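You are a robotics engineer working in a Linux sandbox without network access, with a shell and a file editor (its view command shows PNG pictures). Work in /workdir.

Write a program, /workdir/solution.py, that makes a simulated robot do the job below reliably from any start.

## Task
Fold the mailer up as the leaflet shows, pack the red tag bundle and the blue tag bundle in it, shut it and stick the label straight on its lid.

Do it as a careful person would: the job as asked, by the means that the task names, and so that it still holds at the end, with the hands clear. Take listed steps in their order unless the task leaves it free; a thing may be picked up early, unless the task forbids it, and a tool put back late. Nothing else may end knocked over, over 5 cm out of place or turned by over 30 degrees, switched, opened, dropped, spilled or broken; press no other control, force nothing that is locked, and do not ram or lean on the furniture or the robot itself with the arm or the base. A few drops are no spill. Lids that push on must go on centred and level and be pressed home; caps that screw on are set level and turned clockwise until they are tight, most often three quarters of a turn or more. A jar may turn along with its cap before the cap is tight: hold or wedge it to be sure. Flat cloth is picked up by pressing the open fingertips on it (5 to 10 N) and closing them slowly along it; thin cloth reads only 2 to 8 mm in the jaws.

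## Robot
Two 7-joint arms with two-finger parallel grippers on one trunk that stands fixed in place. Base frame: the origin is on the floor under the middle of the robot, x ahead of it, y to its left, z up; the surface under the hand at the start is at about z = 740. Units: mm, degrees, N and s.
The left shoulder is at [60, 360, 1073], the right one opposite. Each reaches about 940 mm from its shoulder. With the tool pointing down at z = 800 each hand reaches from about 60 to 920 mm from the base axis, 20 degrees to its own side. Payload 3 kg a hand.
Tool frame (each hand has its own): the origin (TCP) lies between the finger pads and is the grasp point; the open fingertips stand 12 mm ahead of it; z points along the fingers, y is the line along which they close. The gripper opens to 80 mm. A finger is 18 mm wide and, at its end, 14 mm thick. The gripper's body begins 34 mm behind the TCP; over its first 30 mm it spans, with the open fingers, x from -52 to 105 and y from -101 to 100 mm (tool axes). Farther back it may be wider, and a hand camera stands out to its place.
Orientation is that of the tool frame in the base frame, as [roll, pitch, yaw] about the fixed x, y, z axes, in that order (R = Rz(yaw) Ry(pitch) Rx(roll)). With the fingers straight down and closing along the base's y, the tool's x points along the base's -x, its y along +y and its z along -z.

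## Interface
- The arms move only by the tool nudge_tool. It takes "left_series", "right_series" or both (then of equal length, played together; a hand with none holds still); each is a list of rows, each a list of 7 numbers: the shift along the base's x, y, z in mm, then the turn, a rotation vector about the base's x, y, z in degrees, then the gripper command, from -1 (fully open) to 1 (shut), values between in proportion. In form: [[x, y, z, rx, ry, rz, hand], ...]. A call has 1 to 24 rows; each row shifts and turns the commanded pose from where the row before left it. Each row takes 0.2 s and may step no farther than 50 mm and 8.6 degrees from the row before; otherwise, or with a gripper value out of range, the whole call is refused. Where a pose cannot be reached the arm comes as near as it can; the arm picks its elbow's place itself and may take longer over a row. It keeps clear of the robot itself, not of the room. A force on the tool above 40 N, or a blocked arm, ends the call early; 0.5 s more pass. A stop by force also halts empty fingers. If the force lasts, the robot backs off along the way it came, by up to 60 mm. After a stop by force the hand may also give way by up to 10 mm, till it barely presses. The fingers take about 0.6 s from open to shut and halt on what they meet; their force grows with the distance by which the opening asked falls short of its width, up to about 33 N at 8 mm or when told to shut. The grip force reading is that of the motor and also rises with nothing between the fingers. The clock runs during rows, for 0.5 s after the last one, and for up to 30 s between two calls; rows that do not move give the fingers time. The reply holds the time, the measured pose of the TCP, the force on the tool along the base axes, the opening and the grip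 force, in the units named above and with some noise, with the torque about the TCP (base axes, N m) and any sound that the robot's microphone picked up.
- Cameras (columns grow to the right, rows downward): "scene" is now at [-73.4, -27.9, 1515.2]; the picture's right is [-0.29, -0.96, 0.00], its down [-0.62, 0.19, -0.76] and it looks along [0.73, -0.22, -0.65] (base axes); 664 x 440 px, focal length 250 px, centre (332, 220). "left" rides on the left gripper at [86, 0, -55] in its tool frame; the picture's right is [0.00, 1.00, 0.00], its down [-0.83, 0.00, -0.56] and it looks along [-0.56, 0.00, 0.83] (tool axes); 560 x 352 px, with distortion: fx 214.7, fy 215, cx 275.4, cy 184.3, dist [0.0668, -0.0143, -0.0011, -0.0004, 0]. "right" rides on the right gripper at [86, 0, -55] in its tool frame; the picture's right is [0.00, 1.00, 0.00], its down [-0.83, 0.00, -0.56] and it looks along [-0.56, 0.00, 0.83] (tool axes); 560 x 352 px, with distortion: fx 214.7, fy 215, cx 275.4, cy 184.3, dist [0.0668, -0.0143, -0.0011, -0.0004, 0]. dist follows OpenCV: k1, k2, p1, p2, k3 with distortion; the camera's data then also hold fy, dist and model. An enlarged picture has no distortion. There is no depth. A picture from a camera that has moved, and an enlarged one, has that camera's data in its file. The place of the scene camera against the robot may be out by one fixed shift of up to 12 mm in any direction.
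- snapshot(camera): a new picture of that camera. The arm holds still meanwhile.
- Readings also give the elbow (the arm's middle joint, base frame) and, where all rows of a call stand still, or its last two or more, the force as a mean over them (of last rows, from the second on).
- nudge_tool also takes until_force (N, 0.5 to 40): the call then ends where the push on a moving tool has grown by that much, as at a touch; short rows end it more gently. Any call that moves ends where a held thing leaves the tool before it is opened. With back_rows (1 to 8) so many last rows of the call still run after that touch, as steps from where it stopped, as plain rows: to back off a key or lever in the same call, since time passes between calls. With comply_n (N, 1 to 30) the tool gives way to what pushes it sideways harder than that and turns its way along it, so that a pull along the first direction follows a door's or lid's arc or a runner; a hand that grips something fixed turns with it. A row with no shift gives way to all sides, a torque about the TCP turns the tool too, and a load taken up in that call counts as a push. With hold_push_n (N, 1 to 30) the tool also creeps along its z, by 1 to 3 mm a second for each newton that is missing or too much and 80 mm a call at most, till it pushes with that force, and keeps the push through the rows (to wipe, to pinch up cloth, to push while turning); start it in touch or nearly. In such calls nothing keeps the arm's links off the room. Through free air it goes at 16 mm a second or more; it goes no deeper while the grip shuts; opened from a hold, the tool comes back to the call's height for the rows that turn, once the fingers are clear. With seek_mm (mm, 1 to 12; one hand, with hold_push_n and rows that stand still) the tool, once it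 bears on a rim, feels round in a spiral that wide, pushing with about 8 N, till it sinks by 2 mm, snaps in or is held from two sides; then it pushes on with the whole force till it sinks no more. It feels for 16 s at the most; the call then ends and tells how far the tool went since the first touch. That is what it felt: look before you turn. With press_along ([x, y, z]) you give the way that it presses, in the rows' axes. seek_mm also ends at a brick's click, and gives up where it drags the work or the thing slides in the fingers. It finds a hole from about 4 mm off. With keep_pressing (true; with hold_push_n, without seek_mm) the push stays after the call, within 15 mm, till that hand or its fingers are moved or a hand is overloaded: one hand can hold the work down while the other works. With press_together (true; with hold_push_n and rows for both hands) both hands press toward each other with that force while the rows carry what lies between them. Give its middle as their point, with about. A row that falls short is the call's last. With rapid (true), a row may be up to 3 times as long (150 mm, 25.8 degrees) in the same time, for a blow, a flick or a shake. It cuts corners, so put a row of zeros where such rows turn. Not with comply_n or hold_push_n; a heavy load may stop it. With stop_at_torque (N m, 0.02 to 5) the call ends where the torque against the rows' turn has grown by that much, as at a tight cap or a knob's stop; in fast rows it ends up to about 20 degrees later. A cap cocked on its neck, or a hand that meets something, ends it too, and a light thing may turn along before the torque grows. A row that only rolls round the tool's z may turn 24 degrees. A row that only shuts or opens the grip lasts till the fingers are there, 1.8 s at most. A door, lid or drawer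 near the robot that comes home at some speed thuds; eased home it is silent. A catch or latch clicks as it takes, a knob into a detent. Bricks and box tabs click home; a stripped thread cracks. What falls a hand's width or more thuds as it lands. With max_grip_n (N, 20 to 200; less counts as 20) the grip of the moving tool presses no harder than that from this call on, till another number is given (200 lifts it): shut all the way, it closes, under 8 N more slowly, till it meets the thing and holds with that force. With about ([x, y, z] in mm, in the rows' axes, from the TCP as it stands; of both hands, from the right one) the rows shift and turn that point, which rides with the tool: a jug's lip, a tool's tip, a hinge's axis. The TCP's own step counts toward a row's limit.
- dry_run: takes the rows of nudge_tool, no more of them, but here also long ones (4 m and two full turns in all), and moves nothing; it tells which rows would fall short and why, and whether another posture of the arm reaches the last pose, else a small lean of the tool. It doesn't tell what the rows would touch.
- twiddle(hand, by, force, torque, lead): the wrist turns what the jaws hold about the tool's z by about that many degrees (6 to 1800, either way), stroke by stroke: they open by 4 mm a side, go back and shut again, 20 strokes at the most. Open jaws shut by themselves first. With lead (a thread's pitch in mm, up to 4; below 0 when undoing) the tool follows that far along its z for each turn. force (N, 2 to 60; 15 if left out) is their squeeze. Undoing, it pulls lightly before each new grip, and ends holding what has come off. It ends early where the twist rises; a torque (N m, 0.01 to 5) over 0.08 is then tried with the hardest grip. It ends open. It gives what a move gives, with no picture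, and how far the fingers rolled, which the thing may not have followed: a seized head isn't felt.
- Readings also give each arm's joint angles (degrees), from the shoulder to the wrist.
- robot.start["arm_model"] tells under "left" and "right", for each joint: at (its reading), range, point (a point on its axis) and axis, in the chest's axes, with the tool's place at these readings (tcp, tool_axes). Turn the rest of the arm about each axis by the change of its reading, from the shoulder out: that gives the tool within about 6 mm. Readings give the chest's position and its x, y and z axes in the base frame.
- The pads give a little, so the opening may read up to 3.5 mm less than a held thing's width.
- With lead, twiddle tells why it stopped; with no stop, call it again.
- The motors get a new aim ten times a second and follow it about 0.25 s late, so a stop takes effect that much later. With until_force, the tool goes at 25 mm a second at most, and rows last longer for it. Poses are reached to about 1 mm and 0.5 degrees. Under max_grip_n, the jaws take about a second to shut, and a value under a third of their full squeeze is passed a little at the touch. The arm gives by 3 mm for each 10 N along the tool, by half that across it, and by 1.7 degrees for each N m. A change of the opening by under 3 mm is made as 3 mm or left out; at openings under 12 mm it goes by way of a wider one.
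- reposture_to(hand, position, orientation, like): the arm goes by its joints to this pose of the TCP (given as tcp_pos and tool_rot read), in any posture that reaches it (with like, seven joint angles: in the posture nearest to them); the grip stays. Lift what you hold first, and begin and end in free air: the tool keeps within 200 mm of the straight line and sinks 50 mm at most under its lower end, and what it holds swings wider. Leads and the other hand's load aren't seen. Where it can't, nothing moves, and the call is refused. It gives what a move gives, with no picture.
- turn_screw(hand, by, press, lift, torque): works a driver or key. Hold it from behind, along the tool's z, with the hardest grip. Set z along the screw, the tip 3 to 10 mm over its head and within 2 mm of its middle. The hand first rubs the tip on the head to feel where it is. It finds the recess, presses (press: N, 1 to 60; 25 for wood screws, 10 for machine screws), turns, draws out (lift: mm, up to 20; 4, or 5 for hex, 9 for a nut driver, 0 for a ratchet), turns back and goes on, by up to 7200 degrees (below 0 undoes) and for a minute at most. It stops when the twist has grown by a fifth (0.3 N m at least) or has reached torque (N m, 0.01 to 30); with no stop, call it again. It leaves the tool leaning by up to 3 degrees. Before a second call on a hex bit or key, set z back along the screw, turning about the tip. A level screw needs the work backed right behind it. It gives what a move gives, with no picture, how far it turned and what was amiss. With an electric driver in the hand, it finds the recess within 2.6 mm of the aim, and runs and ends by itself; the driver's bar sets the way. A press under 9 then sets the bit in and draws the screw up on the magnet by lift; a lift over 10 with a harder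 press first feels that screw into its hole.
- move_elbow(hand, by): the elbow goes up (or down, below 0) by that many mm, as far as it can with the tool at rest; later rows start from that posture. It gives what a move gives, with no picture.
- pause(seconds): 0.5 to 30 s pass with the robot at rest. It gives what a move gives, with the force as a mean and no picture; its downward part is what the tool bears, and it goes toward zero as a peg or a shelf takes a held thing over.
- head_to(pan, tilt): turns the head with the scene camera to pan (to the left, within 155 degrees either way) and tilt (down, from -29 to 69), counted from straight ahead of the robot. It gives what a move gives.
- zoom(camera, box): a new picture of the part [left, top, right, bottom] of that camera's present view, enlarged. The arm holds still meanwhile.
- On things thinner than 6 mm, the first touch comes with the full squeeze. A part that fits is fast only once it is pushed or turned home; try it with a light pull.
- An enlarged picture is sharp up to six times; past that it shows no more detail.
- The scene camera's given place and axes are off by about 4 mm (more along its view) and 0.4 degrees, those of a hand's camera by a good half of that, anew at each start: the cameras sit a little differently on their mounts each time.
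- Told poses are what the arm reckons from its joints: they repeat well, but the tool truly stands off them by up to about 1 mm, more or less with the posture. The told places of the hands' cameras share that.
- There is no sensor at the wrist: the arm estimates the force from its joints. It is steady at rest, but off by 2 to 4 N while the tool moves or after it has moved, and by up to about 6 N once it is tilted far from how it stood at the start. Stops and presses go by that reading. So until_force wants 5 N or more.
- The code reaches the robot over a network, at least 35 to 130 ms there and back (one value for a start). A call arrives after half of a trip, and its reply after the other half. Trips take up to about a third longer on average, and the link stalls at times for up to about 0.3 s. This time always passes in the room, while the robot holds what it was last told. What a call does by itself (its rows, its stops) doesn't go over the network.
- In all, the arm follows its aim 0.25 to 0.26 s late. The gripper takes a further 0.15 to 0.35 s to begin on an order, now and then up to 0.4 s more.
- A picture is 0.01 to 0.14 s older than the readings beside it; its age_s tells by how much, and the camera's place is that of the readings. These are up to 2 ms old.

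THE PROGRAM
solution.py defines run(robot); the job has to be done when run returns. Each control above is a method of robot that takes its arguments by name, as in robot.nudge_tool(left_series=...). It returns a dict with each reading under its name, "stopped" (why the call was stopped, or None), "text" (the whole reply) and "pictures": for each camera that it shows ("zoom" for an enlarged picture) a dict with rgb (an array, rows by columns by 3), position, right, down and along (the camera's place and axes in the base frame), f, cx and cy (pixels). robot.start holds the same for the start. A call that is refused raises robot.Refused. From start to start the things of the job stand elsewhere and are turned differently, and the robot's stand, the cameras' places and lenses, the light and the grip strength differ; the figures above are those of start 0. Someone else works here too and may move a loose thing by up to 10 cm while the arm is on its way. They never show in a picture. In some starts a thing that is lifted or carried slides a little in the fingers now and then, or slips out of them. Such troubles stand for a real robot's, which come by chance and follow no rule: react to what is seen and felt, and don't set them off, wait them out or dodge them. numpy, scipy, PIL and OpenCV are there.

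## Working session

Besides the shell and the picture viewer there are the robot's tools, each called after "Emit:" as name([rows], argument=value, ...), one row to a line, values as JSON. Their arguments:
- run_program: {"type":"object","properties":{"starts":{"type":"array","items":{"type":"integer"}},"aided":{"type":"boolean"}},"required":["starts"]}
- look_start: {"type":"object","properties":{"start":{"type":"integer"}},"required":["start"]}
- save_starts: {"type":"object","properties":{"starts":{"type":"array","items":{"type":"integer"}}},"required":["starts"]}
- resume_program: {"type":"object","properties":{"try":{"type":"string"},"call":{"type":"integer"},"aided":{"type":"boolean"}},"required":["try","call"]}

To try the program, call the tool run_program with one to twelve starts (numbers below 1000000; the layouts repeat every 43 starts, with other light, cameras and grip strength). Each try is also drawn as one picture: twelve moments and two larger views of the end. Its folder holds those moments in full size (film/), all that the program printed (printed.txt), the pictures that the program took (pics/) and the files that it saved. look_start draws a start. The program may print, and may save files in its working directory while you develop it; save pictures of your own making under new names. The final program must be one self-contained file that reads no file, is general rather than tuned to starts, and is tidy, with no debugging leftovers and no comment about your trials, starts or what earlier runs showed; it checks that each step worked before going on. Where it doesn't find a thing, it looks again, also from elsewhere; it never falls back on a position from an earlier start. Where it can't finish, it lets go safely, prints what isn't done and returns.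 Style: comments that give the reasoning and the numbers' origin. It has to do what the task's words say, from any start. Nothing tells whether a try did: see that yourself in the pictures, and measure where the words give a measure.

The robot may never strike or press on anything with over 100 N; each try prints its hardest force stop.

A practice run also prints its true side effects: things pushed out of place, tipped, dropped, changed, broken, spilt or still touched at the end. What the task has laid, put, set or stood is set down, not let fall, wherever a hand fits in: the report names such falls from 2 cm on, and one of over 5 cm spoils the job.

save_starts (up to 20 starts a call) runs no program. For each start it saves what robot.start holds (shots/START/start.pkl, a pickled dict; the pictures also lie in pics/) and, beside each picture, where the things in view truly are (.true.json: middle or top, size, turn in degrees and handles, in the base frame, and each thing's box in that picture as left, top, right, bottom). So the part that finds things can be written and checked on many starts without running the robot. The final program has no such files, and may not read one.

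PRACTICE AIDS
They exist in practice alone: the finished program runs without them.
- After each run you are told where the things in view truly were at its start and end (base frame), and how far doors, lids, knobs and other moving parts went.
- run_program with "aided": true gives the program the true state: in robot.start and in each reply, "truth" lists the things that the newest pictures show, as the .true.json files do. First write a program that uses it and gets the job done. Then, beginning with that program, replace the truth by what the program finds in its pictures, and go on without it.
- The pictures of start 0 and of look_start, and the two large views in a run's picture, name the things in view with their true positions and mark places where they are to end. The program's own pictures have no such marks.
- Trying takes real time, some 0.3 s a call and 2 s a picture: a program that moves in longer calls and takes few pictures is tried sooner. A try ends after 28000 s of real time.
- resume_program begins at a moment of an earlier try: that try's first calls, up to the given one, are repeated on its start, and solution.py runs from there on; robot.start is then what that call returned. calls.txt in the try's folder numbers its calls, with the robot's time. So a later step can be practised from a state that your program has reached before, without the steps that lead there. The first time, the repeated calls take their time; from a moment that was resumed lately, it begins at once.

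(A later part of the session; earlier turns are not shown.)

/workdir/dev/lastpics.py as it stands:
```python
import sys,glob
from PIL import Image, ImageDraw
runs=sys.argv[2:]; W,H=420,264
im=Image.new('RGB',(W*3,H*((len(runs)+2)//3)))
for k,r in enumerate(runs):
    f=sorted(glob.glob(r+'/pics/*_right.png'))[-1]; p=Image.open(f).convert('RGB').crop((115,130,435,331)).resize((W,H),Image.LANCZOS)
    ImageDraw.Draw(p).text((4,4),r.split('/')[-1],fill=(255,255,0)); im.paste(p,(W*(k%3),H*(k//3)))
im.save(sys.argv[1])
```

View /workdir/dev/last_229.png

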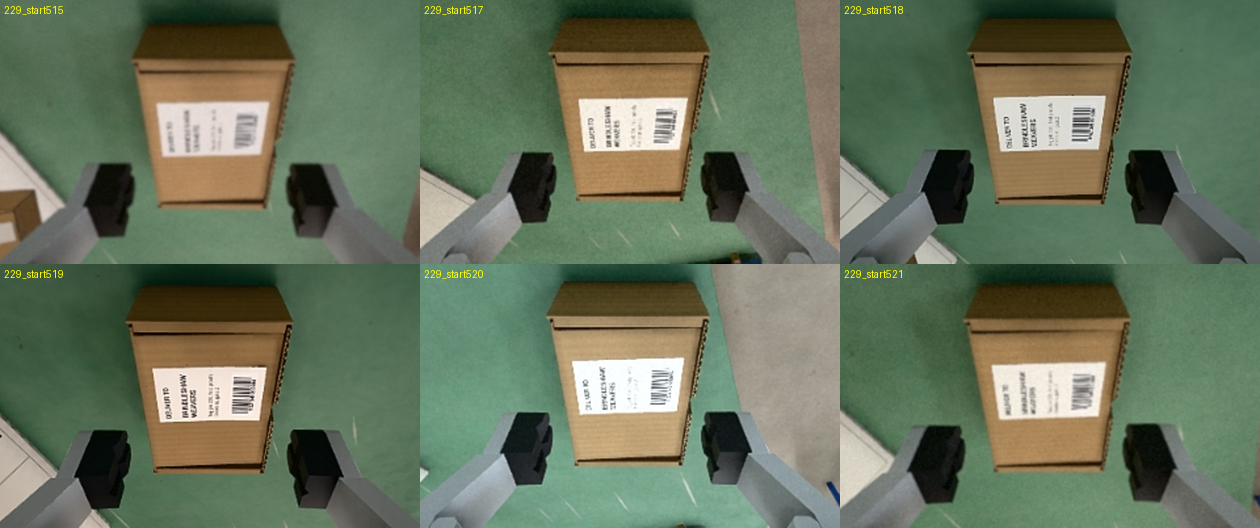

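Emit:
run_program(starts=[522,523,524,525,526,527])

```text
start 522: the program ran to its end; ended at 818 s after 397 calls; force stops 1, the hardest at 40 N; side effects: none; picture: runs/230_start522/film.png
truly, at the start (base frame, mm): mailer middle [514.0, -87.0, 741.0], turned 114.0 degrees; red tag bundle middle [412.0, 217.0, 748.0], turned 177.0 degrees; mailer inside top [510.0, -89.0, 743.0], turned 114.0 degrees; blue tag bundle middle [592.0, 102.0, 748.0], turned 129.0 degrees; label middle [405.0, -515.0, 815.0], turned -73.0 degrees; label feeder middle [444.0, -503.0, 777.0], turned -73.0 degrees; mailer left inner wall middle [588.0, -251.0, 741.0], turned to 0.0 degrees (shut 90.0, open 0.0); mailer left wall top middle [575.0, -223.0, 741.0], turned to 0.0 degrees (shut 90.0, open 0.0); mailer right front ear middle [544.0, 45.0, 741.0], turned to -0.0 degrees (shut 90.0, open 0.0); mailer left back ear middle [485.0, -219.0, 741.0], turned to 0.0 degrees (shut 90.0, open 0.0); head plate middle [490.0, 397.0, 758.0], turned 0.0 degrees; mailer left outer wall middle [562.0, -194.0, 741.0], turned to -0.0 degrees (shut 90.0, open 0.0); mailer left lid wing middle [405.0, -243.0, 741.0], turned to 0.0 degrees (shut 90.0, open 0.0); mailer right inner wall middle [440.0, 77.0, 741.0], turned to 0.0 degrees (shut 90.0, open 0.0); plate rest middle [490.0, 436.0, 746.0], turned -90.0 degrees; mailer right wall top middle [453.0, 49.0, 741.0], turned to 0.0 degrees (shut 90.0, open 0.0)
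truly, at the end (base frame, mm): mailer middle [534.0, -49.0, 741.0], turned -107.0 degrees; red tag bundle middle [530.0, -78.0, 751.0], turned 161.0 degrees; mailer inside top [538.0, -50.0, 743.0], turned -107.0 degrees; blue tag bundle middle [548.0, -21.0, 751.0], turned 163.0 degrees; label middle [528.0, -70.0, 798.0], turned -109.0 degrees; hole punch middle [525.0, 570.0, 770.0], turned -90.0 degrees; stripper plate middle [490.0, 475.0, 756.0], turned 0.0 degrees; stop pin middle [570.0, 570.0, 788.0], turned -90.0 degrees; head plate middle [490.0, 397.0, 758.0], turned 0.0 degrees; label feeder middle [443.0, -503.0, 777.0], turned -73.0 degrees; plate rest middle [490.0, 436.0, 746.0], turned -90.0 degrees; punch block middle [525.0, 570.0, 762.0], turned -90.0 degrees; stop pin middle [615.0, 570.0, 788.0], turned -90.0 degrees; mailer right wall top middle [508.0, -130.0, 799.0], turned to 88.3 degrees (shut 90.0, open 0.0); mailer right outer wall middle [507.0, -134.0, 770.0], turned to 89.5 degrees (shut 90.0, open 0.0); mailer right back ear middle [537.0, -139.0, 768.0], turned to 89.5 degrees (shut 90.0, open 0.0)
truly, parts that move: mailer left inner wall turns from 90 (shut) to 0 (open) degrees: 0 at the start, -2.1 to 111.2 on the way, 89.3 at the end; mailer left wall top turns from 90 (shut) to 0 (open) degrees: 0 at the start, -2.5 to 99.4 on the way, 90 at the end; mailer right front ear turns from 90 (shut) to 0 (open) degrees: -0 at the start, -67.9 to 145.2 on the way, 89.5 at the end; mailer left back ear turns from 90 (shut) to 0 (open) degrees: 0 at the start, -1.1 to 135 on the way, 89.5 at the end; mailer left outer wall turns from 90 (shut) to 0 (open) degrees: -0 at the start, -5.7 to 90.4 on the way, 89.5 at the end; mailer left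 lid wing turns from 90 (shut) to 0 (open) degrees: 0 at the start, -1.4 to 160.6 on the way, 90 at the end; mailer right inner wall turns from 90 (shut) to 0 (open) degrees: 0 at the start, -1.5 to 103.5 on the way, 91 at the end; mailer right wall top turns from 90 (shut) to 0 (open) degrees: 0 at the start, -1.9 to 97 on the way, 88.3 at the end

start 523: the program ran to its end; ended at 713 s after 339 calls; force stops 1, the hardest at 40 N; side effects: none; picture: runs/230_start523/film.png
truly, at the start (base frame, mm): mailer middle [459.0, -136.0, 741.0], turned -71.0 degrees; red tag bundle middle [502.0, 280.0, 748.0], turned -11.0 degrees; mailer inside top [463.0, -135.0, 743.0], turned -71.0 degrees; blue tag bundle middle [687.0, 122.0, 748.0], turned -141.0 degrees; label middle [555.0, -459.0, 815.0], turned -71.0 degrees; mailer right inner wall middle [516.0, -307.0, 741.0], turned to 0.0 degrees (shut 90.0, open 0.0); mailer right wall top middle [506.0, -277.0, 741.0], turned to 0.0 degrees (shut 90.0, open 0.0); label feeder middle [593.0, -445.0, 777.0], turned -71.0 degrees; mailer right outer wall middle [496.0, -247.0, 741.0], turned to -0.0 degrees (shut 90.0, open 0.0); mailer left lid wing middle [584.0, 9.0, 741.0], turned to 0.0 degrees (shut 90.0, open 0.0); mailer left back ear middle [502.0, -7.0, 741.0], turned to 0.0 degrees (shut 90.0, open 0.0); mailer right front ear middle [417.0, -265.0, 741.0], turned to -0.0 degrees (shut 90.0, open 0.0); mailer right back ear middle [571.0, -213.0, 741.0], turned to 0.0 degrees (shut 90.0, open 0.0); mailer left inner wall middle [402.0, 35.0, 741.0], turned to 0.0 degrees (shut 90.0, open 0.0); mailer left wall top middle [412.0, 5.0, 741.0], turned to 0.0 degrees (shut 90.0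, open 0.0); mailer left outer wall middle [422.0, -25.0, 741.0], turned to -0.0 degrees (shut 90.0, open 0.0)
truly, at the end (base frame, mm): mailer middle [586.0, -58.0, 741.0], turned -111.0 degrees; red tag bundle middle [579.0, -90.0, 751.0], turned -21.0 degrees; mailer inside top [590.0, -59.0, 743.0], turned -111.0 degrees; blue tag bundle middle [601.0, -33.0, 751.0], turned -20.0 degrees; label middle [579.0, -78.0, 798.0], turned -111.0 degrees; head plate middle [540.0, 447.0, 758.0], turned 0.0 degrees; stripper plate middle [540.0, 525.0, 756.0], turned 0.0 degrees; label feeder middle [593.0, -446.0, 777.0], turned -71.0 degrees; plate rest middle [540.0, 486.0, 746.0], turned -90.0 degrees; hole punch middle [575.0, 620.0, 770.0], turned -90.0 degrees; stop pin middle [620.0, 620.0, 788.0], turned -90.0 degrees; punch block middle [575.0, 620.0, 762.0], turned -90.0 degrees; mailer right wall top middle [556.0, -138.0, 799.0], turned to 90.0 degrees (shut 90.0, open 0.0); stop pin middle [665.0, 620.0, 788.0], turned -90.0 degrees; mailer right outer wall middle [555.0, -141.0, 770.0], turned to 89.5 degrees (shut 90.0, open 0.0); mailer right lid wing middle [560.0, -131.0, 775.0], turned to 88.9 degrees (shut 90.0, open 0.0)
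truly, parts that move: mailer right inner wall turns from 90 (shut) to 0 (open) degrees: 0 at the start, -2.1 to 103 on the way, 89.2 at the end; mailer right wall top turns from 90 (shut) to 0 (open) degrees: 0 at the start, -2.5 to 92.5 on the way, 90 at the end; mailer right outer wall turns from 90 (shut) to 0 (open) degrees: -0 at the start, -5.8 to 90.4 on the way, 89.5 at the end; mailer left lid wing turns from 90 (shut) to 0 (open) degrees: 0 at the start, -1.3 to 159.1 on the way, 89 at the end; mailer left back ear turns from 90 (shut) to 0 (open) degrees: 0 at the start, -1.1 to 134.6 on the way, 89.5 at the end; mailer right front ear turns from 90 (shut) to 0 (open) degrees: -0 at the start, -68.7 to 141.2 on the way, 89.5 at the end; mailer right back ear turns from 90 (shut) to 0 (open) degrees: 0 at the start, -6.7 to 126.9 on the way, 89.5 at the end; mailer left inner wall turns from 90 (shut) to 0 (open) degrees: 0 at the start, -2.5 to 108.3 on the way, 90.4 at the end

start 524: the program ran to its end; ended at 726 s after 362 calls; force stops 1, the hardest at 40 N; side effects: none; picture: runs/230_start524/film.png
truly, at the start (base frame, mm): mailer middle [511.0, -70.0, 741.0], turned -59.0 degrees; red tag bundle middle [380.0, 292.0, 748.0], turned 126.0 degrees; mailer inside top [514.0, -68.0, 743.0], turned -59.0 degrees; blue tag bundle middle [573.0, 160.0, 748.0], turned -167.0 degrees; label middle [498.0, -342.0, 815.0], turned -102.0 degrees; mailer right inner wall middle [603.0, -224.0, 741.0], turned to 0.0 degrees (shut 90.0, open 0.0); mailer right wall top middle [587.0, -197.0, 741.0], turned to 0.0 degrees (shut 90.0, open 0.0); label feeder middle [538.0, -351.0, 777.0], turned -102.0 degrees; mailer right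 outer wall middle [571.0, -170.0, 741.0], turned to -0.0 degrees (shut 90.0, open 0.0); mailer left lid wing middle [601.0, 98.0, 741.0], turned to 0.0 degrees (shut 90.0, open 0.0); mailer right back ear middle [636.0, -121.0, 741.0], turned to 0.0 degrees (shut 90.0, open 0.0); mailer left back ear middle [525.0, 65.0, 741.0], turned to 0.0 degrees (shut 90.0, open 0.0); mailer right front ear middle [497.0, -204.0, 741.0], turned to -0.0 degrees (shut 90.0, open 0.0); mailer left inner wall middle [418.0, 85.0, 741.0], turned to 0.0 degrees (shut 90.0, open 0.0); mailer left wall top middle [434.0, 58.0, 741.0], turned to 0.0 degrees (shut 90.0, open 0.0); mailer left outer wall middle [451.0, 31.0, 741.0], turned to -0.0 degrees (shut 90.0, open 0.0)
truly, at the end (base frame, mm): mailer middle [584.0, -57.0, 741.0], turned -106.0 degrees; red tag bundle middle [580.0, -86.0, 751.0], turned 162.0 degrees; mailer inside top [588.0, -58.0, 743.0], turned -106.0 degrees; blue tag bundle middle [598.0, -28.0, 751.0], turned 164.0 degrees; label middle [579.0, -74.0, 798.0], turned -107.0 degrees; label feeder middle [538.0, -351.0, 777.0], turned -102.0 degrees; head plate middle [490.0, 497.0, 758.0], turned 0.0 degrees; plate rest middle [490.0, 536.0, 746.0], turned -90.0 degrees; stripper plate middle [490.0, 575.0, 756.0], turned 0.0 degrees; hole punch middle [480.0, 670.0, 770.0], turned -90.0 degrees; hole punch middle [435.0, 670.0, 770.0], turned -90.0 degrees; stop pin middle [570.0, 670.0, 788.0], turned -90.0 degrees; punch block middle [525.0, 670.0, 762.0], turned -90.0 degrees; mailer right wall top middle [561.0, -138.0, 799.0], turned to 89.6 degrees (shut 90.0, open 0.0); stop pin middle [615.0, 670.0, 788.0], turned -90.0 degrees; mailer right outer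 wall middle [560.0, -142.0, 770.0], turned to 89.5 degrees (shut 90.0, open 0.0)
truly, parts that move: mailer right inner wall turns from 90 (shut) to 0 (open) degrees: 0 at the start, -1.8 to 98.5 on the way, 89.7 at the end; mailer right wall top turns from 90 (shut) to 0 (open) degrees: 0 at the start, -2.2 to 98.1 on the way, 89.6 at the end; mailer right outer wall turns from 90 (shut) to 0 (open) degrees: -0 at the start, -5.1 to 90.4 on the way, 89.5 at the end; mailer left lid wing turns from 90 (shut) to 0 (open) degrees: 0 at the start, -1.3 to 157.4 on the way, 88.9 at the end; mailer right back ear turns from 90 (shut) to 0 (open) degrees: 0 at the start, -6.7 to 132.5 on the way, 89.5 at the end; mailer left back ear turns from 90 (shut) to 0 (open) degrees: 0 at the start, -1.1 to 131.8 on the way, 89.5 at the end; mailer right front ear turns from 90 (shut) to 0 (open) degrees: -0 at the start, -65.1 to 151.2 on the way, 89.5 at the end; mailer left inner wall turns from 90 (shut) to 0 (open) degrees: 0 at the start, -2.2 to 100.2 on the way, 88.8 at the end

start 525: the program ran to its end; ended at 758 s after 341 calls; force stops 3, the hardest at 40 N; side effects: none; picture: runs/230_start525/film.png
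truly, at the start (base frame, mm): mailer middle [561.0, -145.0, 741.0], turned -88.0 degrees; red tag bundle middle [630.0, 182.0, 748.0], turned -117.0 degrees; mailer inside top [565.0, -145.0, 743.0], turned -88.0 degrees; blue tag bundle middle [755.0, 134.0, 748.0], turned -159.0 degrees; label middle [728.0, -439.0, 815.0], turned -119.0 degrees; mailer right inner wall middle [567.0, -326.0, 741.0], turned to 0.0 degrees (shut 90.0, open 0.0); mailer right wall top middle [566.0, -294.0, 741.0], turned to 0.0 degrees (shut 90.0, open 0.0); mailer right outer wall middle [565.0, -262.0, 741.0], turned to -0.0 degrees (shut 90.0, open 0.0); mailer right front ear middle [483.0, -257.0, 741.0], turned to -0.0 degrees (shut 90.0, open 0.0); mailer left inner wall middle [555.0, 35.0, 741.0], turned to 0.0 degrees (shut 90.0, open 0.0); mailer right back ear middle [646.0, -251.0, 741.0], turned to 0.0 degrees (shut 90.0, open 0.0); mailer left wall top middle [556.0, 3.0, 741.0], turned to 0.0 degrees (shut 90.0, open 0.0); mailer left back ear middle [639.0, -34.0, 741.0], turned to 0.0 degrees (shut 90.0, open 0.0); mailer left lid wing middle [722.0, -42.0, 741.0], turned to 0.0 degrees (shut 90.0, open 0.0); head plate middle [640.0, 397.0, 758.0], turned 0.0 degrees; mailer left outer wall middle [557.0, -29.0, 741.0], turned to -0.0 degrees (shut 90.0, open 0.0)
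truly, at the end (base frame, mm): mailer middle [601.0, -58.0, 741.0], turned -110.0 degrees; red tag bundle middle [595.0, -87.0, 751.0], turned -22.0 degrees; mailer inside top [605.0, -59.0, 743.0], turned -110.0 degrees; blue tag bundle middle [617.0, -31.0, 751.0], turned 159.0 degrees; label middle [595.0, -77.0, 798.0], turned -111.0 degrees; hole punch middle [585.0, 570.0, 770.0], turned -90.0 degrees; hole punch middle [630.0, 570.0, 770.0], turned -90.0 degrees; stripper plate middle [640.0, 475.0, 756.0], turned 0.0 degrees; head plate middle [640.0, 397.0, 758.0], turned 0.0 degrees; plate rest middle [640.0, 436.0, 746.0], turned -90.0 degrees; hole punch middle [675.0, 570.0, 770.0], turned -90.0 degrees; mailer right wall top middle [572.0, -137.0, 799.0], turned to 89.2 degrees (shut 90.0, open 0.0); punch block middle [675.0, 570.0, 762.0], turned -90.0 degrees; stop pin middle [720.0, 570.0, 788.0], turned -90.0 degrees; mailer right outer wall middle [570.0, -140.0, 770.0], turned to 89.5 degrees (shut 90.0, open 0.0); mailer right front ear middle [543.0, -127.0, 769.0], turned to 89.5 degrees (shut 90.0, open 0.0)
truly, parts that move: mailer right inner wall turns from 90 (shut) to 0 (open) degrees: 0 at the start, -1.6 to 111.5 on the way, 90 at the end; mailer right wall top turns from 90 (shut) to 0 (open) degrees: 0 at the start, -1.9 to 97.9 on the way, 89.2 at the end; mailer right outer wall turns from 90 (shut) to 0 (open) degrees: -0 at the start, -4.8 to 90.4 on the way, 89.5 at the end; mailer right front ear turns from 90 (shut) to 0 (open) degrees: -0 at the start, -54.6 to 151.7 on the way, 89.5 at the end; mailer left inner wall turns from 90 (shut) to 0 (open) degrees: 0 at the start, -2.1 to 109 on the way, 88.4 at the end; mailer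 right back ear turns from 90 (shut) to 0 (open) degrees: 0 at the start, -7.4 to 134.5 on the way, 89.5 at the end; mailer left wall top turns from 90 (shut) to 0 (open) degrees: 0 at the start, -2.5 to 99.4 on the way, 90.9 at the end; mailer left back ear turns from 90 (shut) to 0 (open) degrees: 0 at the start, -1.3 to 134.3 on the way, 89.5 at the end

start 526: the program ran to its end; ended at 731 s after 342 calls; force stops 0; side effects: none; picture: runs/230_start526/film.png
truly, at the start (base frame, mm): mailer middle [591.0, -193.0, 741.0], turned -83.0 degrees; red tag bundle middle [522.0, 95.0, 748.0], turned -54.0 degrees; mailer inside top [595.0, -193.0, 743.0], turned -83.0 degrees; blue tag bundle middle [682.0, 113.0, 748.0], turned -79.0 degrees; label middle [638.0, -460.0, 815.0], turned -109.0 degrees; mailer left inner wall middle [569.0, -14.0, 741.0], turned to 0.0 degrees (shut 90.0, open 0.0); mailer left wall top middle [573.0, -45.0, 741.0], turned to 0.0 degrees (shut 90.0, open 0.0); mailer left front ear middle [497.0, -95.0, 741.0], turned to -0.0 degrees (shut 90.0, open 0.0); mailer left outer wall middle [577.0, -77.0, 741.0], turned to -0.0 degrees (shut 90.0, open 0.0); mailer left back ear middle [659.0, -76.0, 741.0], turned to 0.0 degrees (shut 90.0, open 0.0); mailer right front ear middle [523.0, -311.0, 741.0], turned to -0.0 degrees (shut 90.0, open 0.0); mailer right outer wall middle [605.0, -309.0, 741.0], turned to -0.0 degrees (shut 90.0, open 0.0); mailer right wall top middle [609.0, -341.0, 741.0], turned to 0.0 degrees (shut 90.0, open 0.0); mailer right inner wall middle [612.0, -372.0, 741.0], turned to 0.0 degrees (shut 90.0, open 0.0); mailer front wall middle [509.0, -203.0, 741.0], turned to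 0.0 degrees (shut 90.0, open 0.0); mailer right back ear middle [684.0, -291.0, 741.0], turned to 0.0 degrees (shut 90.0, open 0.0)
truly, at the end (base frame, mm): mailer middle [604.0, -60.0, 741.0], turned -112.0 degrees; red tag bundle middle [597.0, -89.0, 751.0], turned -22.0 degrees; mailer inside top [608.0, -61.0, 743.0], turned -112.0 degrees; blue tag bundle middle [619.0, -34.0, 751.0], turned -21.0 degrees; label middle [596.0, -79.0, 798.0], turned -111.0 degrees; hole punch middle [585.0, 570.0, 770.0], turned -90.0 degrees; hole punch middle [630.0, 570.0, 770.0], turned -90.0 degrees; stripper plate middle [640.0, 475.0, 756.0], turned 0.0 degrees; head plate middle [640.0, 397.0, 758.0], turned 0.0 degrees; plate rest middle [640.0, 436.0, 746.0], turned -90.0 degrees; hole punch middle [675.0, 570.0, 770.0], turned -90.0 degrees; mailer right wall top middle [573.0, -139.0, 799.0], turned to 88.9 degrees (shut 90.0, open 0.0); label feeder middle [677.0, -473.0, 777.0], turned -109.0 degrees; punch block middle [675.0, 570.0, 762.0], turned -90.0 degrees; stop pin middle [720.0, 570.0, 788.0], turned -90.0 degrees; mailer right outer wall middle [571.0, -142.0, 770.0], turned to 89.5 degrees (shut 90.0, open 0.0)
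truly, parts that move: mailer left inner wall turns from 90 (shut) to 0 (open) degrees: 0 at the start, -2.7 to 103.5 on the way, 90.3 at the end; mailer left wall top turns from 90 (shut) to 0 (open) degrees: 0 at the start, -3.1 to 99.4 on the way, 89 at the end; mailer left front ear turns from 90 (shut) to 0 (open) degrees: -0 at the start, -69.1 to 155.1 on the way, 89.5 at the end; mailer left outer wall turns from 90 (shut) to 0 (open) degrees: -0 at the start, -6.6 to 90.5 on the way, 89.5 at the end; mailer left back ear turns from 90 (shut) to 0 (open) degrees: 0 at the start, -1.2 to 135.8 on the way, 89.5 at the end; mailer right front ear turns from 90 (shut) to 0 (open) degrees: -0 at the start, -69.1 to 145.3 on the way, 89.5 at the end; mailer right outer wall turns from 90 (shut) to 0 (open) degrees: -0 at the start, -5.1 to 90.4 on the way, 89.5 at the end; mailer right wall top turns from 90 (shut) to 0 (open) degrees: 0 at the start, -2.1 to 97.1 on the way, 88.9 at the end

start 527: the program ran to its end; ended at 787 s after 370 calls; force stops 1, the hardest at 40 N; side effects: none; picture: runs/230_start527/film.png
truly, at the start (base frame, mm): mailer middle [531.0, -202.0, 741.0], turned -71.0 degrees; red tag bundle middle [472.0, 177.0, 748.0], turned -171.0 degrees; mailer inside top [534.0, -200.0, 743.0], turned -71.0 degrees; blue tag bundle middle [695.0, 124.0, 748.0], turned 130.0 degrees; label middle [686.0, -556.0, 815.0], turned -75.0 degrees; mailer left inner wall middle [471.0, -32.0, 741.0], turned to 0.0 degrees (shut 90.0, open 0.0); mailer left wall top middle [481.0, -61.0, 741.0], turned to 0.0 degrees (shut 90.0, open 0.0); mailer left outer wall middle [492.0, -91.0, 741.0], turned to -0.0 degrees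 (shut 90.0, open 0.0); mailer left back ear middle [571.0, -72.0, 741.0], turned to 0.0 degrees (shut 90.0, open 0.0); mailer right front ear middle [490.0, -331.0, 741.0], turned to -0.0 degrees (shut 90.0, open 0.0); mailer right inner wall middle [590.0, -372.0, 741.0], turned to 0.0 degrees (shut 90.0, open 0.0); mailer right wall top middle [580.0, -342.0, 741.0], turned to 0.0 degrees (shut 90.0, open 0.0); mailer right outer wall middle [569.0, -312.0, 741.0], turned to -0.0 degrees (shut 90.0, open 0.0); mailer left front ear middle [418.0, -126.0, 741.0], turned to -0.0 degrees (shut 90.0, open 0.0); mailer left lid wing middle [653.0, -55.0, 741.0], turned to 0.0 degrees (shut 90.0, open 0.0); mailer right back ear middle [643.0, -277.0, 741.0], turned to 0.0 degrees (shut 90.0, open 0.0)
truly, at the end (base frame, mm): mailer middle [595.0, -49.0, 741.0], turned -109.0 degrees; red tag bundle middle [590.0, -80.0, 751.0], turned 161.0 degrees; mailer inside top [599.0, -50.0, 743.0], turned -109.0 degrees; blue tag bundle middle [610.0, -21.0, 751.0], turned 162.0 degrees; label middle [588.0, -66.0, 798.0], turned -109.0 degrees; hole punch middle [535.0, 520.0, 770.0], turned -90.0 degrees; hole punch middle [580.0, 520.0, 770.0], turned -90.0 degrees; hole punch middle [625.0, 520.0, 770.0], turned -90.0 degrees; stripper plate middle [590.0, 425.0, 756.0], turned 0.0 degrees; punch block middle [625.0, 520.0, 762.0], turned -90.0 degrees; stop pin middle [670.0, 520.0, 788.0], turned -90.0 degrees; plate rest middle [590.0, 386.0, 746.0], turned -90.0 degrees; head plate middle [590.0, 347.0, 758.0], turned 0.0 degrees; stop pin middle [715.0, 520.0, 788.0], turned -90.0 degrees; mailer right wall top middle [568.0, -129.0, 799.0], turned to 87.3 degrees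 (shut 90.0, open 0.0); mailer right outer wall middle [567.0, -133.0, 770.0], turned to 89.5 degrees (shut 90.0, open 0.0)
truly, parts that move: mailer left inner wall turns from 90 (shut) to 0 (open) degrees: 0 at the start, -1.7 to 107.1 on the way, 88.3 at the end; mailer left wall top turns from 90 (shut) to 0 (open) degrees: 0 at the start, -2.1 to 99.3 on the way, 91 at the end; mailer left outer wall turns from 90 (shut) to 0 (open) degrees: -0 at the start, -4.9 to 90.4 on the way, 89.5 at the end; mailer left back ear turns from 90 (shut) to 0 (open) degrees: 0 at the start, -1.1 to 127 on the way, 89.5 at the end; mailer right front ear turns from 90 (shut) to 0 (open) degrees: -0 at the start, -61.8 to 153.8 on the way, 89.5 at the end; mailer right inner wall turns from 90 (shut) to 0 (open) degrees: 0 at the start, -2.1 to 106.2 on the way, 92 at the end; mailer right wall top turns from 90 (shut) to 0 (open) degrees: 0 at the start, -2.5 to 98.9 on the way, 87.3 at the end; mailer right outer wall turns from 90 (shut) to 0 (open) degrees: -0 at the start, -5.8 to 90.4 on the way, 89.5 at the end
```

```bash
cd /workdir; for d in runs/230_start*; do echo "$d: $(wc -c < $d/printed.txt) bytes printed"; done; python3 dev/lastpics.py dev/last_230.png runs/230_start*
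```

```text
runs/230_start522: 0 bytes printed
runs/230_start523: 0 bytes printed
runs/230_start524: 0 bytes printed
runs/230_start525: 0 bytes printed
runs/230_start526: 0 bytes printed
runs/230_start527: 0 bytes printed
```

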